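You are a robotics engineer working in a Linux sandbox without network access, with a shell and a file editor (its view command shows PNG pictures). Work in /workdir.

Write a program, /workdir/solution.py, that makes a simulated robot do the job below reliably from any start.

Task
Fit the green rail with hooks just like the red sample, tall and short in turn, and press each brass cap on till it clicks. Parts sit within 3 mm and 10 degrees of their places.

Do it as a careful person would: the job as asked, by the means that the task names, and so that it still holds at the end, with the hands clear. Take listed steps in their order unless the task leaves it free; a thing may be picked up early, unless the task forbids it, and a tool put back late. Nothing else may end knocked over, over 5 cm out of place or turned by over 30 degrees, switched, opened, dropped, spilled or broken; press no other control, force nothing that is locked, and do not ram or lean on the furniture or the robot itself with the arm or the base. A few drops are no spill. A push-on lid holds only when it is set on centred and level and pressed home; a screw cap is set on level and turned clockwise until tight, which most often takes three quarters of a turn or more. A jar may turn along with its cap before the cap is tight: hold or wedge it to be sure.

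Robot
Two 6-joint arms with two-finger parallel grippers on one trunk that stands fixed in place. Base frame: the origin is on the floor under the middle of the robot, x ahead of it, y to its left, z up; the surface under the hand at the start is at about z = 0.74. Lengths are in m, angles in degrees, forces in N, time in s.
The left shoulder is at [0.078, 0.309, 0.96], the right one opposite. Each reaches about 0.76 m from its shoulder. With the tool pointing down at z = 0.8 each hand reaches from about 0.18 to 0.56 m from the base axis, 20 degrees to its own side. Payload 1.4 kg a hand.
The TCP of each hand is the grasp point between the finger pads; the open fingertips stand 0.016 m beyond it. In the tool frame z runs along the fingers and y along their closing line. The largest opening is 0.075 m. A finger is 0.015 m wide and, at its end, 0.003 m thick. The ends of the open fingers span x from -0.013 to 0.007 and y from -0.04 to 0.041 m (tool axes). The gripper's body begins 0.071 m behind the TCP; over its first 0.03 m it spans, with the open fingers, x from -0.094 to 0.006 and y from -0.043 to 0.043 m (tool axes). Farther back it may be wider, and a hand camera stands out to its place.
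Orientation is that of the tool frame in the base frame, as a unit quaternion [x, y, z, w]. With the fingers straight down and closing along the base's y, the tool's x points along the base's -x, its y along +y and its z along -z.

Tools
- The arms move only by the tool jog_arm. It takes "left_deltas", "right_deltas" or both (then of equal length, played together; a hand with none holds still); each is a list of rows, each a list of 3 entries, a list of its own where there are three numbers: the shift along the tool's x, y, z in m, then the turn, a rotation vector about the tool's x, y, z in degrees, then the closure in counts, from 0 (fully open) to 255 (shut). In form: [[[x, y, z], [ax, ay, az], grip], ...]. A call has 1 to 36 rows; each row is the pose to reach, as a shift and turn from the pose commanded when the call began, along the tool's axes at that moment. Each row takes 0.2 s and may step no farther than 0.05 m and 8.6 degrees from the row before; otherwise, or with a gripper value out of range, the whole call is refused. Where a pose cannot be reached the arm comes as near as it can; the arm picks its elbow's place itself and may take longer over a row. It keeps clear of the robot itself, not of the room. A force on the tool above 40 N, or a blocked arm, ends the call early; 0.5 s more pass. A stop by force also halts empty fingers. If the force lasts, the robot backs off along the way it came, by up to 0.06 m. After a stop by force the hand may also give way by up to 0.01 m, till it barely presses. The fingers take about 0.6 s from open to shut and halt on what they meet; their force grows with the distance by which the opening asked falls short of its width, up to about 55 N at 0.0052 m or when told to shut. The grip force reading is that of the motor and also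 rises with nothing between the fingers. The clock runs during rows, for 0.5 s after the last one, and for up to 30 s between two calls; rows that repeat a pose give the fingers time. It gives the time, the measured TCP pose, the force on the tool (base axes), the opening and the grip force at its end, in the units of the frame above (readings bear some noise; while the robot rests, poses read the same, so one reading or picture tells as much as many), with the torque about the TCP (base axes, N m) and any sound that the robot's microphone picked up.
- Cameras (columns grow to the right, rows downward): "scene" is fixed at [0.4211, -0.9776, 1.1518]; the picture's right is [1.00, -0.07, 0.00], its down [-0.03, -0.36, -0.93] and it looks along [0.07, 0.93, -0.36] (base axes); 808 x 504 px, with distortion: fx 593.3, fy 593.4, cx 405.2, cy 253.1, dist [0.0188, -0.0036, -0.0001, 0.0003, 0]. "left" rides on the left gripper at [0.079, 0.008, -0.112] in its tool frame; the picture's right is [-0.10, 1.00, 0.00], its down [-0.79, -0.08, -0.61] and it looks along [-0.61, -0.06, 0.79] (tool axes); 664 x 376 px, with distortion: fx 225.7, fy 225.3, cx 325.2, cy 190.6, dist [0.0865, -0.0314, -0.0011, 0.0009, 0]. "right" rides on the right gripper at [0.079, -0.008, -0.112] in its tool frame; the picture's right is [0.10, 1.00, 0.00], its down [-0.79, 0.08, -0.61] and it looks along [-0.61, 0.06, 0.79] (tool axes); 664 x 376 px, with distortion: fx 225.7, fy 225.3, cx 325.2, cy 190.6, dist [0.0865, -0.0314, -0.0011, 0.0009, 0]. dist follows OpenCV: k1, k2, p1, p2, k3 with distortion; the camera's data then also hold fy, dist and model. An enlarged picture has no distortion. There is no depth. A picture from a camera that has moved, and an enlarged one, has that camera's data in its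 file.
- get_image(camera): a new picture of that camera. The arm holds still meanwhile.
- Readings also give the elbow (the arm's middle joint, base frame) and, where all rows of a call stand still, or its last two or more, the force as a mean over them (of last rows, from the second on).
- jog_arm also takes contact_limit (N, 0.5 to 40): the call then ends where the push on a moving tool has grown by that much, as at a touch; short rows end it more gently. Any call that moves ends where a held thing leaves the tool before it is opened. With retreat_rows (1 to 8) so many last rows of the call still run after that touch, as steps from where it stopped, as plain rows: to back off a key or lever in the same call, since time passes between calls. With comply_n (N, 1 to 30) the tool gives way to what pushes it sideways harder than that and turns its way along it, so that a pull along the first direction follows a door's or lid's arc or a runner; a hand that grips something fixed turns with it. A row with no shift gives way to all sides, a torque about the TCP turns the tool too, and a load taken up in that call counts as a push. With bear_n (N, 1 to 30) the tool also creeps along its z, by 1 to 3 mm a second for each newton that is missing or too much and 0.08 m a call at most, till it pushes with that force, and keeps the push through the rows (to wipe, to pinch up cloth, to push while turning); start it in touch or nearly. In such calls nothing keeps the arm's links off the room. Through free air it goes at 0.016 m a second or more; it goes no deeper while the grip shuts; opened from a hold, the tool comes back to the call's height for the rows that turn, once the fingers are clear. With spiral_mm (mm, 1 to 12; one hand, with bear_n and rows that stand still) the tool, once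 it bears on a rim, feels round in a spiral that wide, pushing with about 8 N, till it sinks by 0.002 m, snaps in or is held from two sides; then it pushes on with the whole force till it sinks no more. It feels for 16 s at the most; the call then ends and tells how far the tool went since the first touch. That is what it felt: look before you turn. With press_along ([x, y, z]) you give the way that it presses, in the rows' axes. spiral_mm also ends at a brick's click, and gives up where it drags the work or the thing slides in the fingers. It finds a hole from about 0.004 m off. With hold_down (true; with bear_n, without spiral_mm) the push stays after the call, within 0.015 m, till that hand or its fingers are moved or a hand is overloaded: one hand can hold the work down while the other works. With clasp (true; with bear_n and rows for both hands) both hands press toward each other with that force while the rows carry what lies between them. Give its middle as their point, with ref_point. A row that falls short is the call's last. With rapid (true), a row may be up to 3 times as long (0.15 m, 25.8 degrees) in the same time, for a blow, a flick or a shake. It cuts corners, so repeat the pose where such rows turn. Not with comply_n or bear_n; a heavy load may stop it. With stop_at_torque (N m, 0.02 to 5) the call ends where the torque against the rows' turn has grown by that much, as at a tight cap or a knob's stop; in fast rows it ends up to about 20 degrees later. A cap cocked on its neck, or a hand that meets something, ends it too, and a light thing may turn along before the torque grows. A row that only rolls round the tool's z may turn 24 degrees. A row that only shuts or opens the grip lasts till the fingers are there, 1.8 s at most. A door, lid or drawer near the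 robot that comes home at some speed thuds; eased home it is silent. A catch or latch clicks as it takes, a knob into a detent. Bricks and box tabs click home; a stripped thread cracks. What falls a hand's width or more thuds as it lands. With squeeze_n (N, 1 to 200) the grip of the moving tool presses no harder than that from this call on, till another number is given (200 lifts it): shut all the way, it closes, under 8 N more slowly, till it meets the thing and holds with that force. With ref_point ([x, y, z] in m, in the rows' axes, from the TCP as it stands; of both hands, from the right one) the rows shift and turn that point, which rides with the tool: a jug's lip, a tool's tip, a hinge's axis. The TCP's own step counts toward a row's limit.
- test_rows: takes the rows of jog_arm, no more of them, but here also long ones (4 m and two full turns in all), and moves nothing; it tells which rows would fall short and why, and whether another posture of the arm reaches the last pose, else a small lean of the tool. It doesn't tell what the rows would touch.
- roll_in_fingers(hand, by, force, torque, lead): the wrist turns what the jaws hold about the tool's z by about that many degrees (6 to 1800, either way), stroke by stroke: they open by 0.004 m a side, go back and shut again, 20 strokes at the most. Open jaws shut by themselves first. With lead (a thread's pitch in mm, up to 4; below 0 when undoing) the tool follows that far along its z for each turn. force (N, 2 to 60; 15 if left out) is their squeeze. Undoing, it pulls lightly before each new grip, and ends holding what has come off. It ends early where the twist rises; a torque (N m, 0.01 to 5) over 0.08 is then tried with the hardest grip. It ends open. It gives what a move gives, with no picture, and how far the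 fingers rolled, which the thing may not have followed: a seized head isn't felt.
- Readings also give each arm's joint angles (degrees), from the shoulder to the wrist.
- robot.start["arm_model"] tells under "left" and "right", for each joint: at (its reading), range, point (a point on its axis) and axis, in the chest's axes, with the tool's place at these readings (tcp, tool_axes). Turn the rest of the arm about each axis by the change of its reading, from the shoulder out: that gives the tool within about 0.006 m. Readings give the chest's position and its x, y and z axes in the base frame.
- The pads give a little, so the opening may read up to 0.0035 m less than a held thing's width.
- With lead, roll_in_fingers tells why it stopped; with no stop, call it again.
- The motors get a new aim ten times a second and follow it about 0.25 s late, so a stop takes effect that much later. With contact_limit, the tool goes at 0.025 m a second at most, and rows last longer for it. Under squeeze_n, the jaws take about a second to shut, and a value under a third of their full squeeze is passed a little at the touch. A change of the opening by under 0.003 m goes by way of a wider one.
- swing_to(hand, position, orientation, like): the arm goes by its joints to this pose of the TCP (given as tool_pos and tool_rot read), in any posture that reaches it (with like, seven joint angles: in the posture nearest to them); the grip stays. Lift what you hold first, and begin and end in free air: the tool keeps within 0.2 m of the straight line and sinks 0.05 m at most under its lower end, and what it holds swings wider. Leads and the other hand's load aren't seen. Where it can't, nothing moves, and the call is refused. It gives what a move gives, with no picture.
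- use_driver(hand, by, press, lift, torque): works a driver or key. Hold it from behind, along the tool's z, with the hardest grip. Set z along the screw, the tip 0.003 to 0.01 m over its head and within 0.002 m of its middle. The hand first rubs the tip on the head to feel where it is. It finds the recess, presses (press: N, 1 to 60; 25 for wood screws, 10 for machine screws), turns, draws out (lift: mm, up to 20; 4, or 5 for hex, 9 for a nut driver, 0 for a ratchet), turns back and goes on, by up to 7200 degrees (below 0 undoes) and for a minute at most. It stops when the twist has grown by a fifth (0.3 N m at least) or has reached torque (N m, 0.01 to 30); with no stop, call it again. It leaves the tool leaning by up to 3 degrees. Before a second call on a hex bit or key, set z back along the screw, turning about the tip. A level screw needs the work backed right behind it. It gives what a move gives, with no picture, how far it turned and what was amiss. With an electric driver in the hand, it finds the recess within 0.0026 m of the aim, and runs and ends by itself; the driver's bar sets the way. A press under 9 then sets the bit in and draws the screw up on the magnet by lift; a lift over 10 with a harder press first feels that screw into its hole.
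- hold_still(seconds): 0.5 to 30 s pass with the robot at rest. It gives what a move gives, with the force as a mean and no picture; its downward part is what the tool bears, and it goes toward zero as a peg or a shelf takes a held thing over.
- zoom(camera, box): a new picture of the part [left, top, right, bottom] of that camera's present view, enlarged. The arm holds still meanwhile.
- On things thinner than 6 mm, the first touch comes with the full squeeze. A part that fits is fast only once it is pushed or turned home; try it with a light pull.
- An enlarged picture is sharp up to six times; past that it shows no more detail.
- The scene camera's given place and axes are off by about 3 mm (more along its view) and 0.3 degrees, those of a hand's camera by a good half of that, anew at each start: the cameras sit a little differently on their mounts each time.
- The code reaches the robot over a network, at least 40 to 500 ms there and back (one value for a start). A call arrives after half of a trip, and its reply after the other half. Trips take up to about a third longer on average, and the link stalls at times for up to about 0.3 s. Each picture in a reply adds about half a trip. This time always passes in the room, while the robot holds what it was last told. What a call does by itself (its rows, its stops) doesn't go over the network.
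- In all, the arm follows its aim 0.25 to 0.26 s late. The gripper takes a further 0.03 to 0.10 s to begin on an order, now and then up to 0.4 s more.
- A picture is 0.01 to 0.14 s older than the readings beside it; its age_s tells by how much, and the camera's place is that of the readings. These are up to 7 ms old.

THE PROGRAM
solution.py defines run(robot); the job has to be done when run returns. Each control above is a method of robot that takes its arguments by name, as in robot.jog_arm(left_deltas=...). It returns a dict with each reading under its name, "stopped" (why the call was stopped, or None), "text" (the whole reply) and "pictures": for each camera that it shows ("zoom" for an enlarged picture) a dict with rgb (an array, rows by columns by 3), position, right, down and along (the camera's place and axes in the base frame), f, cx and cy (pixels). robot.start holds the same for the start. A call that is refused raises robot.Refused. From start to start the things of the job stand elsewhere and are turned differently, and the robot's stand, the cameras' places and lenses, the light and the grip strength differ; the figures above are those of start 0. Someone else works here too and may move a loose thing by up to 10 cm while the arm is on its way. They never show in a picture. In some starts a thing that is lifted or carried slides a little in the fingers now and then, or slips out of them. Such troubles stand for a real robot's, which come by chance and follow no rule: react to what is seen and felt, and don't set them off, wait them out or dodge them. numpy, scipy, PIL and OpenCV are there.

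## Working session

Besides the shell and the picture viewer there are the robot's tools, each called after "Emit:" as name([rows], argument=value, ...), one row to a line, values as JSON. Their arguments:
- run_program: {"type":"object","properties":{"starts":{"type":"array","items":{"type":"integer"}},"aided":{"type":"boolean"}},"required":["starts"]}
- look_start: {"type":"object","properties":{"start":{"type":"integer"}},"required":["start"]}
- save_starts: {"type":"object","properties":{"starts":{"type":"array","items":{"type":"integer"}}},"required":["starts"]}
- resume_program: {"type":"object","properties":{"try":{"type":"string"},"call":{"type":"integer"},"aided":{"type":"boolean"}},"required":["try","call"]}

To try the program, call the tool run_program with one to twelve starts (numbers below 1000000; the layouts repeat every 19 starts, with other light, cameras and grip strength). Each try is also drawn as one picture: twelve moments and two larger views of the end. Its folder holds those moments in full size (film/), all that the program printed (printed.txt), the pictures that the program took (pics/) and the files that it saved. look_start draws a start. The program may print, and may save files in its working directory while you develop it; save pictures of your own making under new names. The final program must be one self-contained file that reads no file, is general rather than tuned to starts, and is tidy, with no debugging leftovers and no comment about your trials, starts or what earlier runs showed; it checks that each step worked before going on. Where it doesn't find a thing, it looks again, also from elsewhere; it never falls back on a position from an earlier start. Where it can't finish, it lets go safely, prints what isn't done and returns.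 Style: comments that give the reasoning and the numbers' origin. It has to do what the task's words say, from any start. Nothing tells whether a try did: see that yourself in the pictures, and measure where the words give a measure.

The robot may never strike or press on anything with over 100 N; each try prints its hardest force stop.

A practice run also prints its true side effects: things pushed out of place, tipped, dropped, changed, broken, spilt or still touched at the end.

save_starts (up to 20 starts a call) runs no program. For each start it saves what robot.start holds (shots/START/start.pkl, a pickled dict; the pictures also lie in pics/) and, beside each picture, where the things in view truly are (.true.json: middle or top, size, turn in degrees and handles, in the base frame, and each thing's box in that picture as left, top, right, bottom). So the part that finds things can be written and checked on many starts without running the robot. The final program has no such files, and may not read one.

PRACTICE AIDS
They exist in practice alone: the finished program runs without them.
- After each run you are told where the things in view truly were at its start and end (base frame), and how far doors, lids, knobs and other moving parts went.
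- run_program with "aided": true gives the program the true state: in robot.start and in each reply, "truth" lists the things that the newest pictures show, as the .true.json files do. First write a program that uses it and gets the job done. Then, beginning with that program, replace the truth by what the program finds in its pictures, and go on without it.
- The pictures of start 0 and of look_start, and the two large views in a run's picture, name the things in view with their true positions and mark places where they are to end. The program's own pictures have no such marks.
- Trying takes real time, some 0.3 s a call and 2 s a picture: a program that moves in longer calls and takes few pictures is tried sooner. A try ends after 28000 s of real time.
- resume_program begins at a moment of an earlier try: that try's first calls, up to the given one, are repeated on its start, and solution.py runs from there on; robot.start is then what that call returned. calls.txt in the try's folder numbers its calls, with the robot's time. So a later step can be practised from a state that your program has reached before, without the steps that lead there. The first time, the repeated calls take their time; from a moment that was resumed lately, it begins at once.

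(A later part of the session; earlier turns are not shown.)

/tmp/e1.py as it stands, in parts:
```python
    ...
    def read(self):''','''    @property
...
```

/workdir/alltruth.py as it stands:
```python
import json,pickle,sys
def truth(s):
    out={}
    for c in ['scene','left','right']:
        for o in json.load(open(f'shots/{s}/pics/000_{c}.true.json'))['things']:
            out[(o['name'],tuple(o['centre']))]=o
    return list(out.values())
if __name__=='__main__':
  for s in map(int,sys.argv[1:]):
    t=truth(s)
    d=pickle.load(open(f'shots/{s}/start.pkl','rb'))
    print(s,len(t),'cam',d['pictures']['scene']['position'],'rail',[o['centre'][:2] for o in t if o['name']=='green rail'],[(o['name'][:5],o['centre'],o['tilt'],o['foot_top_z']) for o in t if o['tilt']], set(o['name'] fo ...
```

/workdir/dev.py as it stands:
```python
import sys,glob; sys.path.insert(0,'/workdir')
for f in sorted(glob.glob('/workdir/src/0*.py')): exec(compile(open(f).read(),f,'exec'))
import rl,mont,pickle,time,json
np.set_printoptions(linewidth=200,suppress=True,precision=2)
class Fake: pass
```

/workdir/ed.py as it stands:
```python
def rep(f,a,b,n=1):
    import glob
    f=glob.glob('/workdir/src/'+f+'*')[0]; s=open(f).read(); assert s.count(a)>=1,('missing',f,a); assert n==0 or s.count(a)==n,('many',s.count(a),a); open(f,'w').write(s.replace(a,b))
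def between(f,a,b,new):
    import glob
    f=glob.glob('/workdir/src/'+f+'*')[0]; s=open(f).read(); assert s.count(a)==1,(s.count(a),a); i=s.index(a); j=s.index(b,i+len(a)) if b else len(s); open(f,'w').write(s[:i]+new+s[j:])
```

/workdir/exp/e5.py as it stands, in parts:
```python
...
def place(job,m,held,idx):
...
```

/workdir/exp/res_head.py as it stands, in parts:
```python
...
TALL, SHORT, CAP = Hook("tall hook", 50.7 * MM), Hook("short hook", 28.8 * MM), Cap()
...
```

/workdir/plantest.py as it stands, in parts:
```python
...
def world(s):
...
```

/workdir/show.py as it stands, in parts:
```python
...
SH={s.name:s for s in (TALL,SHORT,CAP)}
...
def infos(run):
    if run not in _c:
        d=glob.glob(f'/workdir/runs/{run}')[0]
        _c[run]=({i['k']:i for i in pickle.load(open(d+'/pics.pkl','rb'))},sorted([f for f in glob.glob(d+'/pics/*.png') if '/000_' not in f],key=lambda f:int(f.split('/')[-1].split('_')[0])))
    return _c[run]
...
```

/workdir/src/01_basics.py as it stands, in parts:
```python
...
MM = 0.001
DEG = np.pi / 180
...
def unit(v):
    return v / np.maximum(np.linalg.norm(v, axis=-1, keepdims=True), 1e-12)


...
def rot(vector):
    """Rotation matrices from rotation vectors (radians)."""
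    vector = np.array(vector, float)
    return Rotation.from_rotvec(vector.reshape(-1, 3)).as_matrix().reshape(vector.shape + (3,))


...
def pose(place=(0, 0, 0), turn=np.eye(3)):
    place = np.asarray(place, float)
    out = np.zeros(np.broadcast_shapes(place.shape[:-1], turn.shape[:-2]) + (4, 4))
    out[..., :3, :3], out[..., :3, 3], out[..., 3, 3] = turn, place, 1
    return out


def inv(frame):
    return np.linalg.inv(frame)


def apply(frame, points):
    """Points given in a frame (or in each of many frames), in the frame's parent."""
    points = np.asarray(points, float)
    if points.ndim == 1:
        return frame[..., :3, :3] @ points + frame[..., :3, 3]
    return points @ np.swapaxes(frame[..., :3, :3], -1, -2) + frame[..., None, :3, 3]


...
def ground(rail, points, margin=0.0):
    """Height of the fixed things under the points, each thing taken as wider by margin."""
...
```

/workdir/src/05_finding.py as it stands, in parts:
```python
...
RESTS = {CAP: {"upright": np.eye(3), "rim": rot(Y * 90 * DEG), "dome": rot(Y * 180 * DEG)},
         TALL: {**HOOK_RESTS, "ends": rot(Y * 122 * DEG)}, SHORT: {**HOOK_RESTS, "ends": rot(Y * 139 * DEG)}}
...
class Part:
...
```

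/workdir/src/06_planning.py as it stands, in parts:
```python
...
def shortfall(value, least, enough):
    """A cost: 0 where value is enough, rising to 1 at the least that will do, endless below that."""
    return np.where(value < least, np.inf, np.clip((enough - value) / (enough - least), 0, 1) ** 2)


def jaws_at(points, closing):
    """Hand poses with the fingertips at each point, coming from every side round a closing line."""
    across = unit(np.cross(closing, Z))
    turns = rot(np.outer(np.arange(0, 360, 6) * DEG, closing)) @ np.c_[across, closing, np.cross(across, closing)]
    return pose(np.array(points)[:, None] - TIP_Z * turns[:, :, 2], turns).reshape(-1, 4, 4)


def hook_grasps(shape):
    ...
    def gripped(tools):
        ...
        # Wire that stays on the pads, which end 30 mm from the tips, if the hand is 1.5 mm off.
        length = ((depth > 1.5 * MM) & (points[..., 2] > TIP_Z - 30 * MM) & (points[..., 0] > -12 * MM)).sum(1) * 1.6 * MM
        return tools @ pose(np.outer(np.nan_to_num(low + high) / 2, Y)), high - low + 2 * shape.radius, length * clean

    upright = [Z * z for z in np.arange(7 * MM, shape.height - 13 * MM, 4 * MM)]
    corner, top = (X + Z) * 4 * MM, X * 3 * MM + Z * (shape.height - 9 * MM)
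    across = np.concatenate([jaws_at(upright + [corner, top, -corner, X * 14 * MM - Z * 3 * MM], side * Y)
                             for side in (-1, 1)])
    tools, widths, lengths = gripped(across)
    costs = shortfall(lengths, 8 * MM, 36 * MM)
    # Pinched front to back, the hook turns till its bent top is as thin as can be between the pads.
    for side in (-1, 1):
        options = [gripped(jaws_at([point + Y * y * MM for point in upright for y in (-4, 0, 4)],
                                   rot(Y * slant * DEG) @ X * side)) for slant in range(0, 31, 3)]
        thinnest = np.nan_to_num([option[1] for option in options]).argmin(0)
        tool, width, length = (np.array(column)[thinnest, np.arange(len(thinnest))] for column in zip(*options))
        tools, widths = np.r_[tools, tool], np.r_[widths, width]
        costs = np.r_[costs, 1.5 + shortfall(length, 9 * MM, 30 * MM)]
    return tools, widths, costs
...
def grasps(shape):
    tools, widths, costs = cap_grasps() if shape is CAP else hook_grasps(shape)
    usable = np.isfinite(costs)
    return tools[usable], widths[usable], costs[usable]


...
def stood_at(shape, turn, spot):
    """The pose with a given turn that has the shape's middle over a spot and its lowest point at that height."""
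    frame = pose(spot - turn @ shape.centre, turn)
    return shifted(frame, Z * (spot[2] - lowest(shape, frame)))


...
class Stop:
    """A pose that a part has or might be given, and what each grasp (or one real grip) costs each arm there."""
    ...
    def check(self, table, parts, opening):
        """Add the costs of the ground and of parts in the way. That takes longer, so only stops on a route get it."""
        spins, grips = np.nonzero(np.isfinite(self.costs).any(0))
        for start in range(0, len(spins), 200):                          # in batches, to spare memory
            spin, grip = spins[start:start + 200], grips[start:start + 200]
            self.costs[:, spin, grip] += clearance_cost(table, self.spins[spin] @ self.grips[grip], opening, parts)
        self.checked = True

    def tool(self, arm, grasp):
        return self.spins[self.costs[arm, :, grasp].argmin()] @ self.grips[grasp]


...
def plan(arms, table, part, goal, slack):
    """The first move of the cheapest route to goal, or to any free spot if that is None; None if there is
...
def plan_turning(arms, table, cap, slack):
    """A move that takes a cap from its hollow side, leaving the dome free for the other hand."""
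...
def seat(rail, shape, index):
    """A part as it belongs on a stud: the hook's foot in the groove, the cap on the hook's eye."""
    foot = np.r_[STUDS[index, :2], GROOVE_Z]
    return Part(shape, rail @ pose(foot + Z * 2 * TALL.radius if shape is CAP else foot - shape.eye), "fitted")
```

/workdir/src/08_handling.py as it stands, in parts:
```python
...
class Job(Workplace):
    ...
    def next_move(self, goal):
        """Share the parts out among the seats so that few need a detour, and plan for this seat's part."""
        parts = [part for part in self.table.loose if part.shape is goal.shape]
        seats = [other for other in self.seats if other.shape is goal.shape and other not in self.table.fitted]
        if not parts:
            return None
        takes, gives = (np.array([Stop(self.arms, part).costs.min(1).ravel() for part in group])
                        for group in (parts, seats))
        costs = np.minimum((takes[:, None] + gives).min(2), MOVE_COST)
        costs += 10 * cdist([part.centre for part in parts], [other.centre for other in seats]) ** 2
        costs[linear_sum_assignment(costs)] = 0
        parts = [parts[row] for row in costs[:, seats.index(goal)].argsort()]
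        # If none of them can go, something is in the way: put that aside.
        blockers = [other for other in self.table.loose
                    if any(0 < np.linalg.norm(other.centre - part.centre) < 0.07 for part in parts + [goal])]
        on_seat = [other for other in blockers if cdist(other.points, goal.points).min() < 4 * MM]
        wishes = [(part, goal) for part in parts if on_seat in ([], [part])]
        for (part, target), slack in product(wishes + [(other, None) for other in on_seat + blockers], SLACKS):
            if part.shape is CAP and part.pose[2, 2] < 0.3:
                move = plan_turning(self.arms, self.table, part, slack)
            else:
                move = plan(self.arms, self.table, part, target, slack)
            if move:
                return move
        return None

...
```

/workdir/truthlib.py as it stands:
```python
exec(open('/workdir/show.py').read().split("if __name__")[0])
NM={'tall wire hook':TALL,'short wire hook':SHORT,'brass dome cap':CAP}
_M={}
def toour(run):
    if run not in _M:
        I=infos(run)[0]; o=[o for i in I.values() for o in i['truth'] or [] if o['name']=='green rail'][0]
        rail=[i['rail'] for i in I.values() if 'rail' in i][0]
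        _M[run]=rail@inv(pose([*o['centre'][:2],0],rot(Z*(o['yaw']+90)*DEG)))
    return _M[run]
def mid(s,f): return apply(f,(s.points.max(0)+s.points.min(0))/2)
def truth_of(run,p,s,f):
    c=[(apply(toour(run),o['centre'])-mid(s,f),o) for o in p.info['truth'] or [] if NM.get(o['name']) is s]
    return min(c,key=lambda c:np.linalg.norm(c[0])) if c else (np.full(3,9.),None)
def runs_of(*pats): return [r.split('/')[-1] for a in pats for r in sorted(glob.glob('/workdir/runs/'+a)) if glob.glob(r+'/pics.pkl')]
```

```bash
cd /workdir && export OMP_NUM_THREADS=1 && cat > /tmp/e7.py <<'EOF'
from ed import *
between('06','''        thinnest = np.nan_to_num(''','''    return tools, widths, costs


def cap_grasps''','''        tool, width, length = (np.array(column) for column in zip(*options))
        thinnest, each = np.nan_to_num(width).argmin(0), np.arange(width.shape[1])
        cost = 1.5 + shortfall(length[thinnest, each], 9 * MM, 30 * MM)
        # If need be the hand comes 12 degrees less slanted, and the hook tilts as the fingers shut.
        for less, extra in ((0, 0.0), (4, 1.5)):
            tools, widths = np.r_[tools, tool[thinnest - less, each]], np.r_[widths, width[thinnest, each]]
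            costs = np.r_[costs, np.where(thinnest < less, np.inf, cost + extra)]
''')
EOF
PYTHONPATH=. python3 /tmp/e7.py; python3 plantest.py 17 | cut -c1-170; cat > reach.py <<'EOF'
exec(open('/workdir/plantest.py').read().split("if __name__")[0])
arms,tb=world(17); tb.loose=[]
sh={'T':TALL,'S':SHORT,'C':CAP}[sys.argv[1]]
for rest in sys.argv[2:]:
  for x,y in ((.36,0),(.425,-.1),(.58,0),(.64,0),(.69,0),(.69,-.13),(.72,-.25)):
    row=''
    for h in range(0,360,45):
        p=Part(sh,stood_at(sh,rot(Z*h*DEG)@RESTS[sh][rest],np.array([x,y,float(ground(tb.rail,np.array([x,y,0])))])),rest); tb.loose=[p]
        s=Stop(arms,p); s.check(tb,[p],sh.width+13*MM); c=(s.costs.min(1)+grasps(sh)[2]).min()
        ok=np.isfinite(c) and (plan_turning(arms,tb,p,13*MM) if sh is CAP and rest!='upright' else plan(arms,tb,p,seat(tb.rail,sh,2),13*MM))
        row+=f' {c:4.1f}'+(' ' if ok else '!')
        if sh is CAP and rest!='rim': break
    print(sh.name[:5],rest,x,y,row,flush=True)
EOF
(timeout 560 python3 reach.py S upright "left side" back > /tmp/a.txt & (timeout 200 python3 reach.py C upright dome rim; timeout 360 python3 reach.py T upright) > /tmp/b.txt; wait); cat /tmp/a.txt /tmp/b.txt
```

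```text
17 tall  2 upright [53. 16.] [l w6 lean23 room46 upright] [r w14 lean6 room56 fitted]
17 short 1 upright [ 69. -13.] [r w5 lean49 room24 upright] [r w14 lean6 room47 fitted]
short upright 0.36 0   0.0   0.0   0.0   0.0   0.0   0.0   0.0   0.0 
short upright 0.425 -0.1   0.0   0.0   0.0   0.0   0.0   0.0   0.0   0.0 
short upright 0.58 0   0.6   0.5   2.9   0.8   0.8   0.8   2.9   0.5 
short upright 0.64 0   1.7   1.5   4.3   1.8   2.1   1.9   4.3   1.5 
short upright 0.69 0   inf!  3.8   7.1   4.9   inf!  4.9   7.1   3.8 
short upright 0.69 -0.13   1.5   2.0   5.8   4.3   1.8   2.2   4.3   6.1 
short upright 0.72 -0.25   1.5   4.8   5.0   4.4   1.8   4.7   4.7   inf!
short left side 0.36 0   3.5   3.5   3.5   3.5   3.6   3.6   3.8   3.5 
short left side 0.425 -0.1   3.5   3.5   3.5   inf!  inf!  3.8   3.6   3.8 
short left side 0.58 0   inf!  inf!  inf!  inf!  4.9   4.1   4.2   4.3 
short left side 0.64 0   inf!  inf!  inf!  inf!  7.4   4.9   4.9   6.0 
short left side 0.69 0   inf!  inf!  inf!  inf!  inf!  7.2   inf!  inf!
short left side 0.69 -0.13   inf!  inf!  inf!  inf!  inf!  inf!  4.9   6.0 
short left side 0.72 -0.25   inf!  inf!  inf!  inf!  inf!  5.1   5.0   inf!
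short back 0.36 0   0.0   0.0   0.0   0.0   0.0   0.0   0.0   0.0 
short back 0.425 -0.1   0.0   0.0   0.0   0.0   0.0   0.0   0.0   0.0 
short back 0.58 0   0.8   0.8   inf!  0.5   0.8   0.5   inf!  0.8 
short back 0.64 0   2.7   2.5   inf!  1.9   2.7   1.9   inf!  1.8 
short back 0.69 0   inf!  inf!  inf!  inf!  inf!  inf!  inf!  inf!
short back 0.69 -0.13   1.8   2.2   inf!  inf!  1.9   2.7   inf!  inf!
short back 0.72 -0.25   1.8   inf!  inf!  inf!  1.9   inf!  inf!  inf!
cap upright 0.36 0   0.1 
cap upright 0.425 -0.1   0.1 
cap upright 0.58 0   1.5 
cap upright 0.64 0   3.2 
cap upright 0.69 0   inf!
cap upright 0.69 -0.13   3.2 
cap upright 0.72 -0.25   3.3 
cap dome 0.36 0   0.0 
cap dome 0.425 -0.1   0.0 
cap dome 0.58 0   0.4 
cap dome 0.64 0   1.2 
cap dome 0.69 0   3.9 
cap dome 0.69 -0.13   1.2 
cap dome 0.72 -0.25   1.6 
cap rim 0.36 0   0.0   0.0   0.0   0.0   0.0!  0.0   0.0   0.0 
cap rim 0.425 -0.1   0.0   0.0   0.0   0.0!  0.0!  0.0   0.0   0.0 
cap rim 0.58 0   0.5   0.5   1.2   0.5!  0.5!  0.5!  1.2   0.5 
cap rim 0.64 0   1.3   1.3   6.2   1.3!  1.4!  1.3!  6.2   1.3 
cap rim 0.69 0   6.4   3.3   inf!  4.3!  inf!  4.3!  inf!  3.3 
cap rim 0.69 -0.13   1.3   1.4   inf!  5.1!  1.3!  1.4!  inf!  4.8 
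cap rim 0.72 -0.25   1.4   2.1   inf!  3.9!  1.7!  2.3!  inf!  3.7 
tall  upright 0.36 0   0.0   0.0   0.0   0.0   0.0   0.0   0.0   0.0 
tall  upright 0.425 -0.1   0.0   0.0   0.0   0.0   0.0   0.0   0.0   0.0 
tall  upright 0.58 0   0.7   0.4   2.2   0.8   0.8   0.8   2.2   0.4 
tall  upright 0.64 0   1.7   1.3   3.3   1.8   2.0   1.8   3.4   1.3 
tall  upright 0.69 0   4.1   2.8   5.3   4.5   inf!  4.5   5.3   2.8 
tall  upright 0.69 -0.13   1.3   1.9   3.5   3.3   1.8   2.2   3.1   4.2 
tall  upright 0.72 -0.25   1.3   3.1   3.5   4.0   1.8   4.7   3.3   6.1 
```

```bash
cd /workdir && export OMP_NUM_THREADS=1 && cat > /tmp/e8.py <<'EOF'
from ed import *
rep('06','''    tools, widths, lengths = gripped(across)
    costs = shortfall(lengths, 8 * MM, 36 * MM)
''','''    # Flat on the foot: of use only for bringing a hook that has fallen over to a better place.
    foot = [np.array([x, y, 1.2]) * MM for x in (16, 25) for y in (-3, 3)]
    tools, widths, lengths = gripped(np.r_[across, jaws_at(foot, Z), jaws_at(foot, -Z)])
    costs = shortfall(lengths, 8 * MM, 36 * MM) + 1.5 * (np.arange(len(tools)) >= len(across))
''')
rep('06','across = unit(np.cross(closing, Z))','across = unit(np.cross(closing, Z if abs(closing[2]) < 0.9 else X))')
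between('08','''            if part.shape is CAP and part.pose[2, 2] < 0.3:''','''            if move:''','''            upset = part.shape is CAP and part.pose[2, 2] < 0.3
            move = upset and plan_turning(self.arms, self.table, part, slack)
            move = move or plan(self.arms, self.table, part, target, slack)
''')
rep('08','''            upset = part.shape is CAP and part.pose[2, 2] < 0.3
            move = upset and''','''            toppled = part.shape is CAP and part.pose[2, 2] < 0.3
            move = toppled and''')
EOF
PYTHONPATH=. python3 /tmp/e8.py; cat > /tmp/t.py <<'EOF'
exec(open('/workdir/truthlib.py').read())
import re
for run in runs_of('009_*','010_*','016_*','020_*'):
    I=infos(run)[0]; txt=open(f'runs/{run}/dbg.txt').read()
    for m in re.finditer(r'sighted pic(\d+) .*\n.*TROUBLE the (.*) (has been moved|is not where)',txt):
        k=int(m[1]); n,f,r=I[k]['prior']; a=apply(inv(toour(run)),mid(SH[n],f))
        old=[np.array(o['centre']) for j in range(1,k) for o in I[j]['truth'] or [] if NM.get(o['name']) is SH[n]]
        new=[np.array(o['centre']) for j in range(k,min(k+4,len(I))) for o in I[j]['truth'] or [] if NM.get(o['name']) is SH[n] and min(np.linalg.norm(o['centre']-q) for q in old)>0.02]
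        d=lambda p:round(min(np.hypot(p[0]-.06,p[1]-y) for y in(-.3,.3)),3)
        if new: print(run,k,n,(a[:2]*1000).round(),(new[0][:2]*1000).round(),d(a),d(new[0]))
EOF
python3 /tmp/t.py | head -20 & timeout 560 python3 reach.py S "left side" back ends | grep -v " 0.36 0"; wait
```

```text
009_start10 120 cap [448. 258.] [462. 187.] 0.39 0.418
009_start5 145 cap [540.  81.] [516.  21.] 0.527 0.535
010_start12 123 cap [ 355. -243.] [ 306. -300.] 0.301 0.246
010_start4 95 cap [ 498. -288.] [ 450. -321.] 0.439 0.391
016_start24 99 cap [ 638. -226.] [ 623. -178.] 0.583 0.576
020_start29 127 cap [510. 303.] [557. 254.] 0.45 0.499
020_start31 138 cap [558.  11.] [573. -37.] 0.576 0.576
020_start32 102 cap [ 553. -214.] [ 569. -296.] 0.501 0.509
short left side 0.425 -0.1   1.7   1.9   1.7   1.7   1.7   1.7   2.2   2.7 
short left side 0.58 0   3.2   3.2   5.5   2.8   2.9   2.8   4.2   3.2 
short left side 0.64 0   inf!  4.9   inf!  3.5   3.6   3.5   4.9   5.3 
short left side 0.69 0   inf!  inf!  inf!  5.3   inf!  6.6   inf!  inf!
short left side 0.69 -0.13   5.3   5.5   inf!  inf!  3.5   3.9   4.9   6.0 
short left side 0.72 -0.25   5.3   inf!  inf!  inf!  3.5   5.1   5.0   inf!
short back 0.425 -0.1   0.0   0.0   0.0   0.0   0.0   0.0   0.0   0.0 
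short back 0.58 0   0.8   0.8   2.3   0.5   0.8   0.5   2.3   0.8 
short back 0.64 0   2.7   2.5   3.3   1.9   2.7   1.9   3.3   1.8 
short back 0.69 0   inf!  5.2   inf!  4.6   inf!  4.6   inf!  5.2 
short back 0.69 -0.13   1.8   2.2   3.0   3.3   1.9   2.7   2.9   3.6 
short back 0.72 -0.25   1.8   inf!  3.2   4.6   1.9   inf!  3.1   6.3 
short ends 0.425 -0.1   0.0!  0.3!  0.0!  0.0!  0.0!  0.0!  0.0!  0.1!
short ends 0.58 0   1.0!  0.7!  4.6!  0.6!  0.6!  0.6!  4.6!  0.7!
short ends 0.64 0   2.2!  1.7!  inf!  1.7!  1.7!  1.7!  inf!  1.7!
short ends 0.69 0   inf!  4.4!  inf!  3.1!  inf!  3.1!  inf!  4.4!
short ends 0.69 -0.13   1.7!  2.3!  inf!  inf!  1.6!  1.8!  inf!  inf!
short ends 0.72 -0.25   1.7!  4.7!  inf!  inf!  1.7!  4.0!  inf!  inf!
```

```bash
cd /workdir && cat src/06_planning.py
```

```text
# ---------------------------------------------------------------- planning

MOVE_COST = 6.0                              # one more pick-up, on the scale of the other costs (1: a drawback)


def shortfall(value, least, enough):
    """A cost: 0 where value is enough, rising to 1 at the least that will do, endless below that."""
    return np.where(value < least, np.inf, np.clip((enough - value) / (enough - least), 0, 1) ** 2)


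def jaws_at(points, closing):
    """Hand poses with the fingertips at each point, coming from every side round a closing line."""
    across = unit(np.cross(closing, Z if abs(closing[2]) < 0.9 else X))
    turns = rot(np.outer(np.arange(0, 360, 6) * DEG, closing)) @ np.c_[across, closing, np.cross(across, closing)]
    return pose(np.array(points)[:, None] - TIP_Z * turns[:, :, 2], turns).reshape(-1, 4, 4)


def hook_grasps(shape):
    """Hand poses in the hook's frame, with the width that each grips and its cost."""
    def gripped(tools):
        points = apply(inv(tools), shape.points)
        # What lies over 13 mm to the side is outside the open fingers.
        depth = np.where(abs(points[..., 1]) < 13 * MM, within_fingers(points), -1)
        touched, grazed = (np.where(depth > least, points[..., 1], np.nan) for least in (MM, -shape.radius))
        low, high = np.fmin.reduce(touched, 1), np.fmax.reduce(touched, 1)
        # Wire that the pads only graze must not stand out, or it would decide the grip.
        clean = np.fmax.reduce(grazed, 1) - np.fmin.reduce(grazed, 1) < high - low + 1.5 * MM
        # Wire that stays on the pads, which end 30 mm from the tips, if the hand is 1.5 mm off.
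        length = ((depth > 1.5 * MM) & (points[..., 2] > TIP_Z - 30 * MM) & (points[..., 0] > -12 * MM)).sum(1) * 1.6 * MM
        return tools @ pose(np.outer(np.nan_to_num(low + high) / 2, Y)), high - low + 2 * shape.radius, length * clean

    upright = [Z * z for z in np.arange(7 * MM, shape.height - 13 * MM, 4 * MM)]
    corner, top = (X + Z) * 4 * MM, X * 3 * MM + Z * (shape.height - 9 * MM)
    across = np.concatenate([jaws_at(upright + [corner, top, -corner, X * 14 * MM - Z * 3 * MM], side * Y)
                             for side in (-1, 1)])
    # Flat on the foot: of use only for bringing a hook that has fallen over to a better place.
    foot = [np.array([x, y, 1.2]) * MM for x in (16, 25) for y in (-3, 3)]
    tools, widths, lengths = gripped(np.r_[across, jaws_at(foot, Z), jaws_at(foot, -Z)])
    costs = shortfall(lengths, 8 * MM, 36 * MM) + 1.5 * (np.arange(len(tools)) >= len(across))
    # Pinched front to back, the hook turns till its bent top is as thin as can be between the pads.
    for side in (-1, 1):
        options = [gripped(jaws_at([point + Y * y * MM for point in upright for y in (-4, 0, 4)],
                                   rot(Y * slant * DEG) @ X * side)) for slant in range(0, 31, 3)]
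        tool, width, length = (np.array(column) for column in zip(*options))
        thinnest, each = np.nan_to_num(width).argmin(0), np.arange(width.shape[1])
        cost = 1.5 + shortfall(length[thinnest, each], 9 * MM, 30 * MM)
        # If need be the hand comes 12 degrees less slanted, and the hook tilts as the fingers shut.
        for less, extra in ((0, 0.0), (4, 1.5)):
            tools, widths = np.r_[tools, tool[thinnest - less, each]], np.r_[widths, width[thinnest, each]]
            costs = np.r_[costs, np.where(thinnest < less, np.inf, cost + extra)]
    return tools, widths, costs


def cap_grasps():
    """As hook_grasps, across the cap's cylinder: on the dome the pads would slide off."""
    line = np.outer(np.linspace(0, CAP.band, 31), Z)
    tools = np.concatenate([jaws_at([line.mean(0)], Y) @ pose(Z * depth * MM) for depth in (-2, -1, 0, 1, 2, 4, 6)])
    length = (within_fingers(apply(inv(tools), line)) > 0).mean(1) * CAP.band
    return tools, np.full(len(tools), CAP.width), 2 * shortfall(length, 1.8 * MM, 6 * MM)


@lru_cache(None)
def grasps(shape):
    tools, widths, costs = cap_grasps() if shape is CAP else hook_grasps(shape)
    usable = np.isfinite(costs)
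    return tools[usable], widths[usable], costs[usable]


def lowest(shape, frame):
    return apply(frame, shape.points)[..., 2].min(-1) - shape.radius


def stood_at(shape, turn, spot):
    """The pose with a given turn that has the shape's middle over a spot and its lowest point at that height."""
    frame = pose(spot - turn @ shape.centre, turn)
    return shifted(frame, Z * (spot[2] - lowest(shape, frame)))


def least_gap(tools, opening, parts):
    """How near an open hand comes to the parts on its way straight down to each of the poses."""
    gaps = np.full(len(tools), np.inf)
    for part in parts:
        if np.linalg.norm(part.centre - tools[0, :3, 3]) < 0.22:
            points = np.vstack([part.points[::2] - Z * lift * MM for lift in (0, 6, 13, 22, 34)])
            gaps = np.minimum(gaps, hand_distance(apply(inv(tools), points), opening).min(1) - part.shape.radius)
    return gaps


def ground_gap(rail, tools, opening):
    """How far the hand stays over the table, the board and the rail at each of the poses."""
    corners = apply(tools, hand_corners(opening, np.r_[16, 14, 10, 5, 0, -8, -16, -29, -43, -50] * MM))
    return (corners[..., 2] - ground(rail, corners, 1.5 * MM)).min(1)


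def clearance_cost(table, tools, opening, parts):
    costs = shortfall(ground_gap(table.rail, tools, opening), 1.0 * MM, 3.5 * MM)
    costs += 3 * shortfall(least_gap(tools, opening, parts), 1.2 * MM, 6 * MM)
    # What went wrong at one pose of the hand may do so again, so another one gains with each mishap.
    for tool in table.mishaps:
        near = np.linalg.norm((tools - tool)[:, :2, 3], axis=1) < 0.025
        costs += 2 * (near & (np.linalg.norm(rotvec(inv(tool) @ tools), axis=1) < 25 * DEG))
    return costs


class Stop:
    """A pose that a part has or might be given, and what each grasp (or one real grip) costs each arm there."""

    def __init__(self, arms, part, grip=None):
        self.part, self.checked = part, False
        self.grips = grasps(part.shape)[0] if grip is None else grip[None]
        # A cap is the same however it is spun round its axis.
        self.spins = part.pose @ pose(turn=rot(np.outer(np.arange(0, 360, 10 if part.shape is CAP else 360) * DEG, Z)))
        tools, bottom = self.spins[:, None] @ self.grips, lowest(part.shape, part.pose)
        above = (tools[..., 2, :3] @ hand_corners(part.shape.width).T).min(-1) + tools[..., 2, 3] > bottom
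        if part.rest == "fitted" and grip is None:
            above &= grasps(part.shape)[1] > part.shape.width - MM      # a pinch is too inexact for the rail
        tools = tools[above]
        # A real grip differs a little from the planned one, so it may go a little past the plan's limits.
        leeway = 0 if grip is None else 5 * DEG
        # The calibration and the camera's view are best with the fingers within 25 degrees of straight down.
        lean = 3 * shortfall(np.arcsin(np.clip(-tools[:, 2, 2], -1, 1)), 25 * DEG - leeway, 72 * DEG)
        if part.rest == "fitted":
            # The flatter the camera looks past the fingertips, the more its doubt of distance lies sideways.
            dip = np.arcsin(-tools[:, 2, :3] @ unit(Z * TIP_Z - arms[0].mount[:3, 3] * [1, 0, 1]))
            lean += 8 * shortfall(dip, 18 * DEG - leeway, 55 * DEG)
        self.costs = np.full((len(arms),) + above.shape, np.inf, np.float32)
        for costs, arm in zip(self.costs, arms):
            room = np.minimum(arm.room(tools), arm.room(shifted(tools, Z * (CLEAR_Z + 0.01 - bottom))))
            costs[above] = lean + 3 * shortfall(room, 8 * DEG - leeway, 28 * DEG)

    def check(self, table, parts, opening):
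        """Add the costs of the ground and of parts in the way. That takes longer, so only stops on a route get it."""
        spins, grips = np.nonzero(np.isfinite(self.costs).any(0))
        for start in range(0, len(spins), 200):                          # in batches, to spare memory
            spin, grip = spins[start:start + 200], grips[start:start + 200]
            self.costs[:, spin, grip] += clearance_cost(table, self.spins[spin] @ self.grips[grip], opening, parts)
        self.checked = True

    def tool(self, arm, grasp):
        return self.spins[self.costs[arm, :, grasp].argmin()] @ self.grips[grasp]


def free_spots(table, moved, wanted):
    """Level places, well away from the other parts, as near as can be to the wanted ones."""
    grid = np.array(list(product(np.arange(0.31, 0.63, 0.01), np.arange(-0.5, 0.501, 0.01), [0.0])))
    grid[:, 2] = ground(table.rail, grid, 45 * MM)
    good = (grid[:, 2] == ground(table.rail, grid, -45 * MM))
    for part in table.obstacles(moved):
        good &= np.linalg.norm((grid - part.centre)[:, :2], axis=1) > 0.075
    return grid[good][np.unique(np.linalg.norm(grid[good][:, None, :2] - wanted, axis=2).argmin(0))]


def layovers(table, part):
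    """Poses in which the part could be set down on its way."""
    poses = []
    spots = free_spots(table, part, np.array(list(product((0.35, 0.46, 0.55), (-0.33, -0.18, -0.06, 0, 0.06, 0.18, 0.33)))))
    for rest in ["upright"] if part.rest == "upright" or part.shape is CAP else HOOK_RESTS:
        for heading, spot in product(range(0, 360, 360 if part.shape is CAP else 30), spots):
            turn = rot(Z * heading * DEG) @ RESTS[part.shape][rest]
            poses.append(Part(part.shape, stood_at(part.shape, turn, spot), rest))
    return poses


class Move:
    """One pick-up, and the part as it is to stand after it; None for a cap that is to be turned over."""

    def __init__(self, arms, stop, choice, result, slack):
        arm, grasp = divmod(choice, stop.costs.shape[2])
        self.arm, self.part, self.tool, self.result = arms[arm], stop.part, stop.tool(arm, grasp), result
        self.width, self.opening = grasps(stop.part.shape)[1][grasp], stop.part.shape.width + slack


def plan(arms, table, part, goal, slack):
    """The first move of the cheapest route to goal, or to any free spot if that is None; None if there is
    no route. slack: how much wider than the part the fingers open."""
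    opening = part.shape.width + slack
    stops = [Stop(arms, part)] + ([Stop(arms, goal)] if goal else [])
    for detour in (False, True):
        stops += [Stop(arms, other) for other in (layovers(table, part) if detour else [])
                  if goal or np.linalg.norm(other.centre - part.centre) > 0.08]
        while len(stops) > 1:
            costs = np.array([stop.costs.min(1).ravel() for stop in stops])
            gripping = np.tile(grasps(part.shape)[2] + MOVE_COST, len(arms)).astype(np.float32)
            ends = np.array([stop.part is goal if goal else stop.part.rest == "upright" for stop in stops])
            ends[0] = False
            # Work back from the end: the cost still to come, with a grasp held and with the part at a stop.
            to_come = np.where(ends, 0, np.inf).astype(np.float32)
            for _ in range(5):
                holding = costs[1:] + to_come[1:, None]
                to_come[~ends] = (costs + (gripping + holding.min(0))).min(1)[~ends]
            if to_come[0] > (1000 if detour else 2 * MOVE_COST):
                break
            route, choices = [0], []
            while not ends[route[-1]]:
                choices.append((costs[route[-1]] + gripping + holding.min(0)).argmin())
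                route.append(1 + holding[:, choices[-1]].argmin())
            if all(stops[i].checked for i in route):
                return Move(arms, stops[0], choices[0], stops[route[1]].part, slack)
            for i in route:
                if not stops[i].checked:
                    stops[i].check(table, table.obstacles(part) + [stops[i].part], opening)
    return None


def plan_turning(arms, table, cap, slack):
    """A move that takes a cap from its hollow side, leaving the dome free for the other hand."""
    stop = Stop(arms, cap)
    stop.check(table, table.obstacles(), CAP.width + slack)
    tools, _, gripping = grasps(CAP)
    # Tips that reach less far over the cylinder leave more of it to the other hand.
    costs = stop.costs.min(1) + gripping + 3 * shortfall(tools[:, 2, 2], 0.5, 1.0) + 0.25 * tools[:, 2, 3] / MM
    return Move(arms, stop, costs.argmin(), None, slack) if np.isfinite(costs.min()) else None


def plan_handover(giver, taker):
    """The giver's pose for passing its cap on, and the taker's grasp in the cap's frame."""
    cap = giver.held.pose
    # The taker's fingers lie crosswise to the giver's and end 3 mm short of the cap's flat face.
    heading = np.arctan2(cap[1, 1], cap[1, 0])
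    turns = np.array([pointing_down(heading + half, lean * DEG) for half in (0, np.pi) for lean in (12, 18)])
    grips = pose(Z * 3 * MM - TIP_Z * turns[:, :, 2], turns)
    places = np.array([[x, 0, 0.95] for x in (0.36, 0.42, 0.48)])
    frames = pose(places[:, None], Rotation.random(20000, random_state=0).as_matrix()).reshape(-1, 4, 4)
    frames = frames[frames[:, 1, 2] * taker.sign > 0.8]
    giving, taking = frames @ inv(cap), frames[:, None] @ grips
    room = np.minimum(giver.room(giving)[:, None], taker.room(taking))
    room = np.minimum(room, taker.room(taking @ pose(-Z * 0.07)))
    frame, grip = np.unravel_index(room.argmax(), room.shape)
    log("handover room", room.max() / DEG, giver.linkage.angles(giving[frame]) / DEG, taker.linkage.angles(taking[frame, grip]) / DEG, frames[frame][:3, 2:].T.ravel())
    return giving[frame], grips[grip]


def release_pose(arm, table, wish, opening, lift=3 * MM):
    """The hand's pose that gives the held part a wished one. The fingers may reach lower than the part by lift."""
    stop = Stop([arm], Part(wish.shape, shifted(wish.pose, Z * lift), wish.rest), inv(arm.held.pose))
    stop.check(table, table.obstacles(), opening)
    if np.isinf(stop.costs.min()):
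        raise Failed(f"the {wish.shape.name} cannot be set down as it is held")
    return shifted(stop.tool(0, 0), -Z * lift)


def plan_set_down(arm, table, wish):
    """A pose for the held part, and the hand's for it: as wished, else upright nearby, else just as it hangs."""
    part = arm.carried
    spots = sorted(layovers(table, part), key=lambda spot: (spot.rest != "upright", np.linalg.norm(spot.centre - part.centre)))
    for spot in free_spots(table, None, np.array([[0.42, arm.sign * 0.3]])):
        frames = [pose(turn=pointing_down(bearing(arm, spot), lean * DEG)) @ arm.held.pose for lean in (5, 25, 45)]
        spots += [Part(part.shape, stood_at(part.shape, frame[:3, :3], spot), "leaning") for frame in frames]
    if wish:
        # Set down 9 degrees askew, a part still drops into its pose: a tall hook, the least steady, tips at 19.
        spot = np.r_[wish.centre[:2], lowest(wish.shape, wish.pose)]
        turns = rot(np.array([0 * X, Y, -Y, X, -X]) * 9 * DEG)
        spots = [Part(wish.shape, stood_at(wish.shape, wish.pose[:3, :3] @ turn, spot), wish.rest) for turn in turns] + spots
    for lift, spot in product((3 * MM, 20 * MM), spots):
        with suppress(Failed):
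            return spot, release_pose(arm, table, spot, part.shape.width + 20 * MM, lift)
    raise Failed(f"there is no place to set the {part.shape.name} down")


def seat(rail, shape, index):
    """A part as it belongs on a stud: the hook's foot in the groove, the cap on the hook's eye."""
    foot = np.r_[STUDS[index, :2], GROOVE_Z]
    return Part(shape, rail @ pose(foot + Z * 2 * TALL.radius if shape is CAP else foot - shape.eye), "fitted")
```

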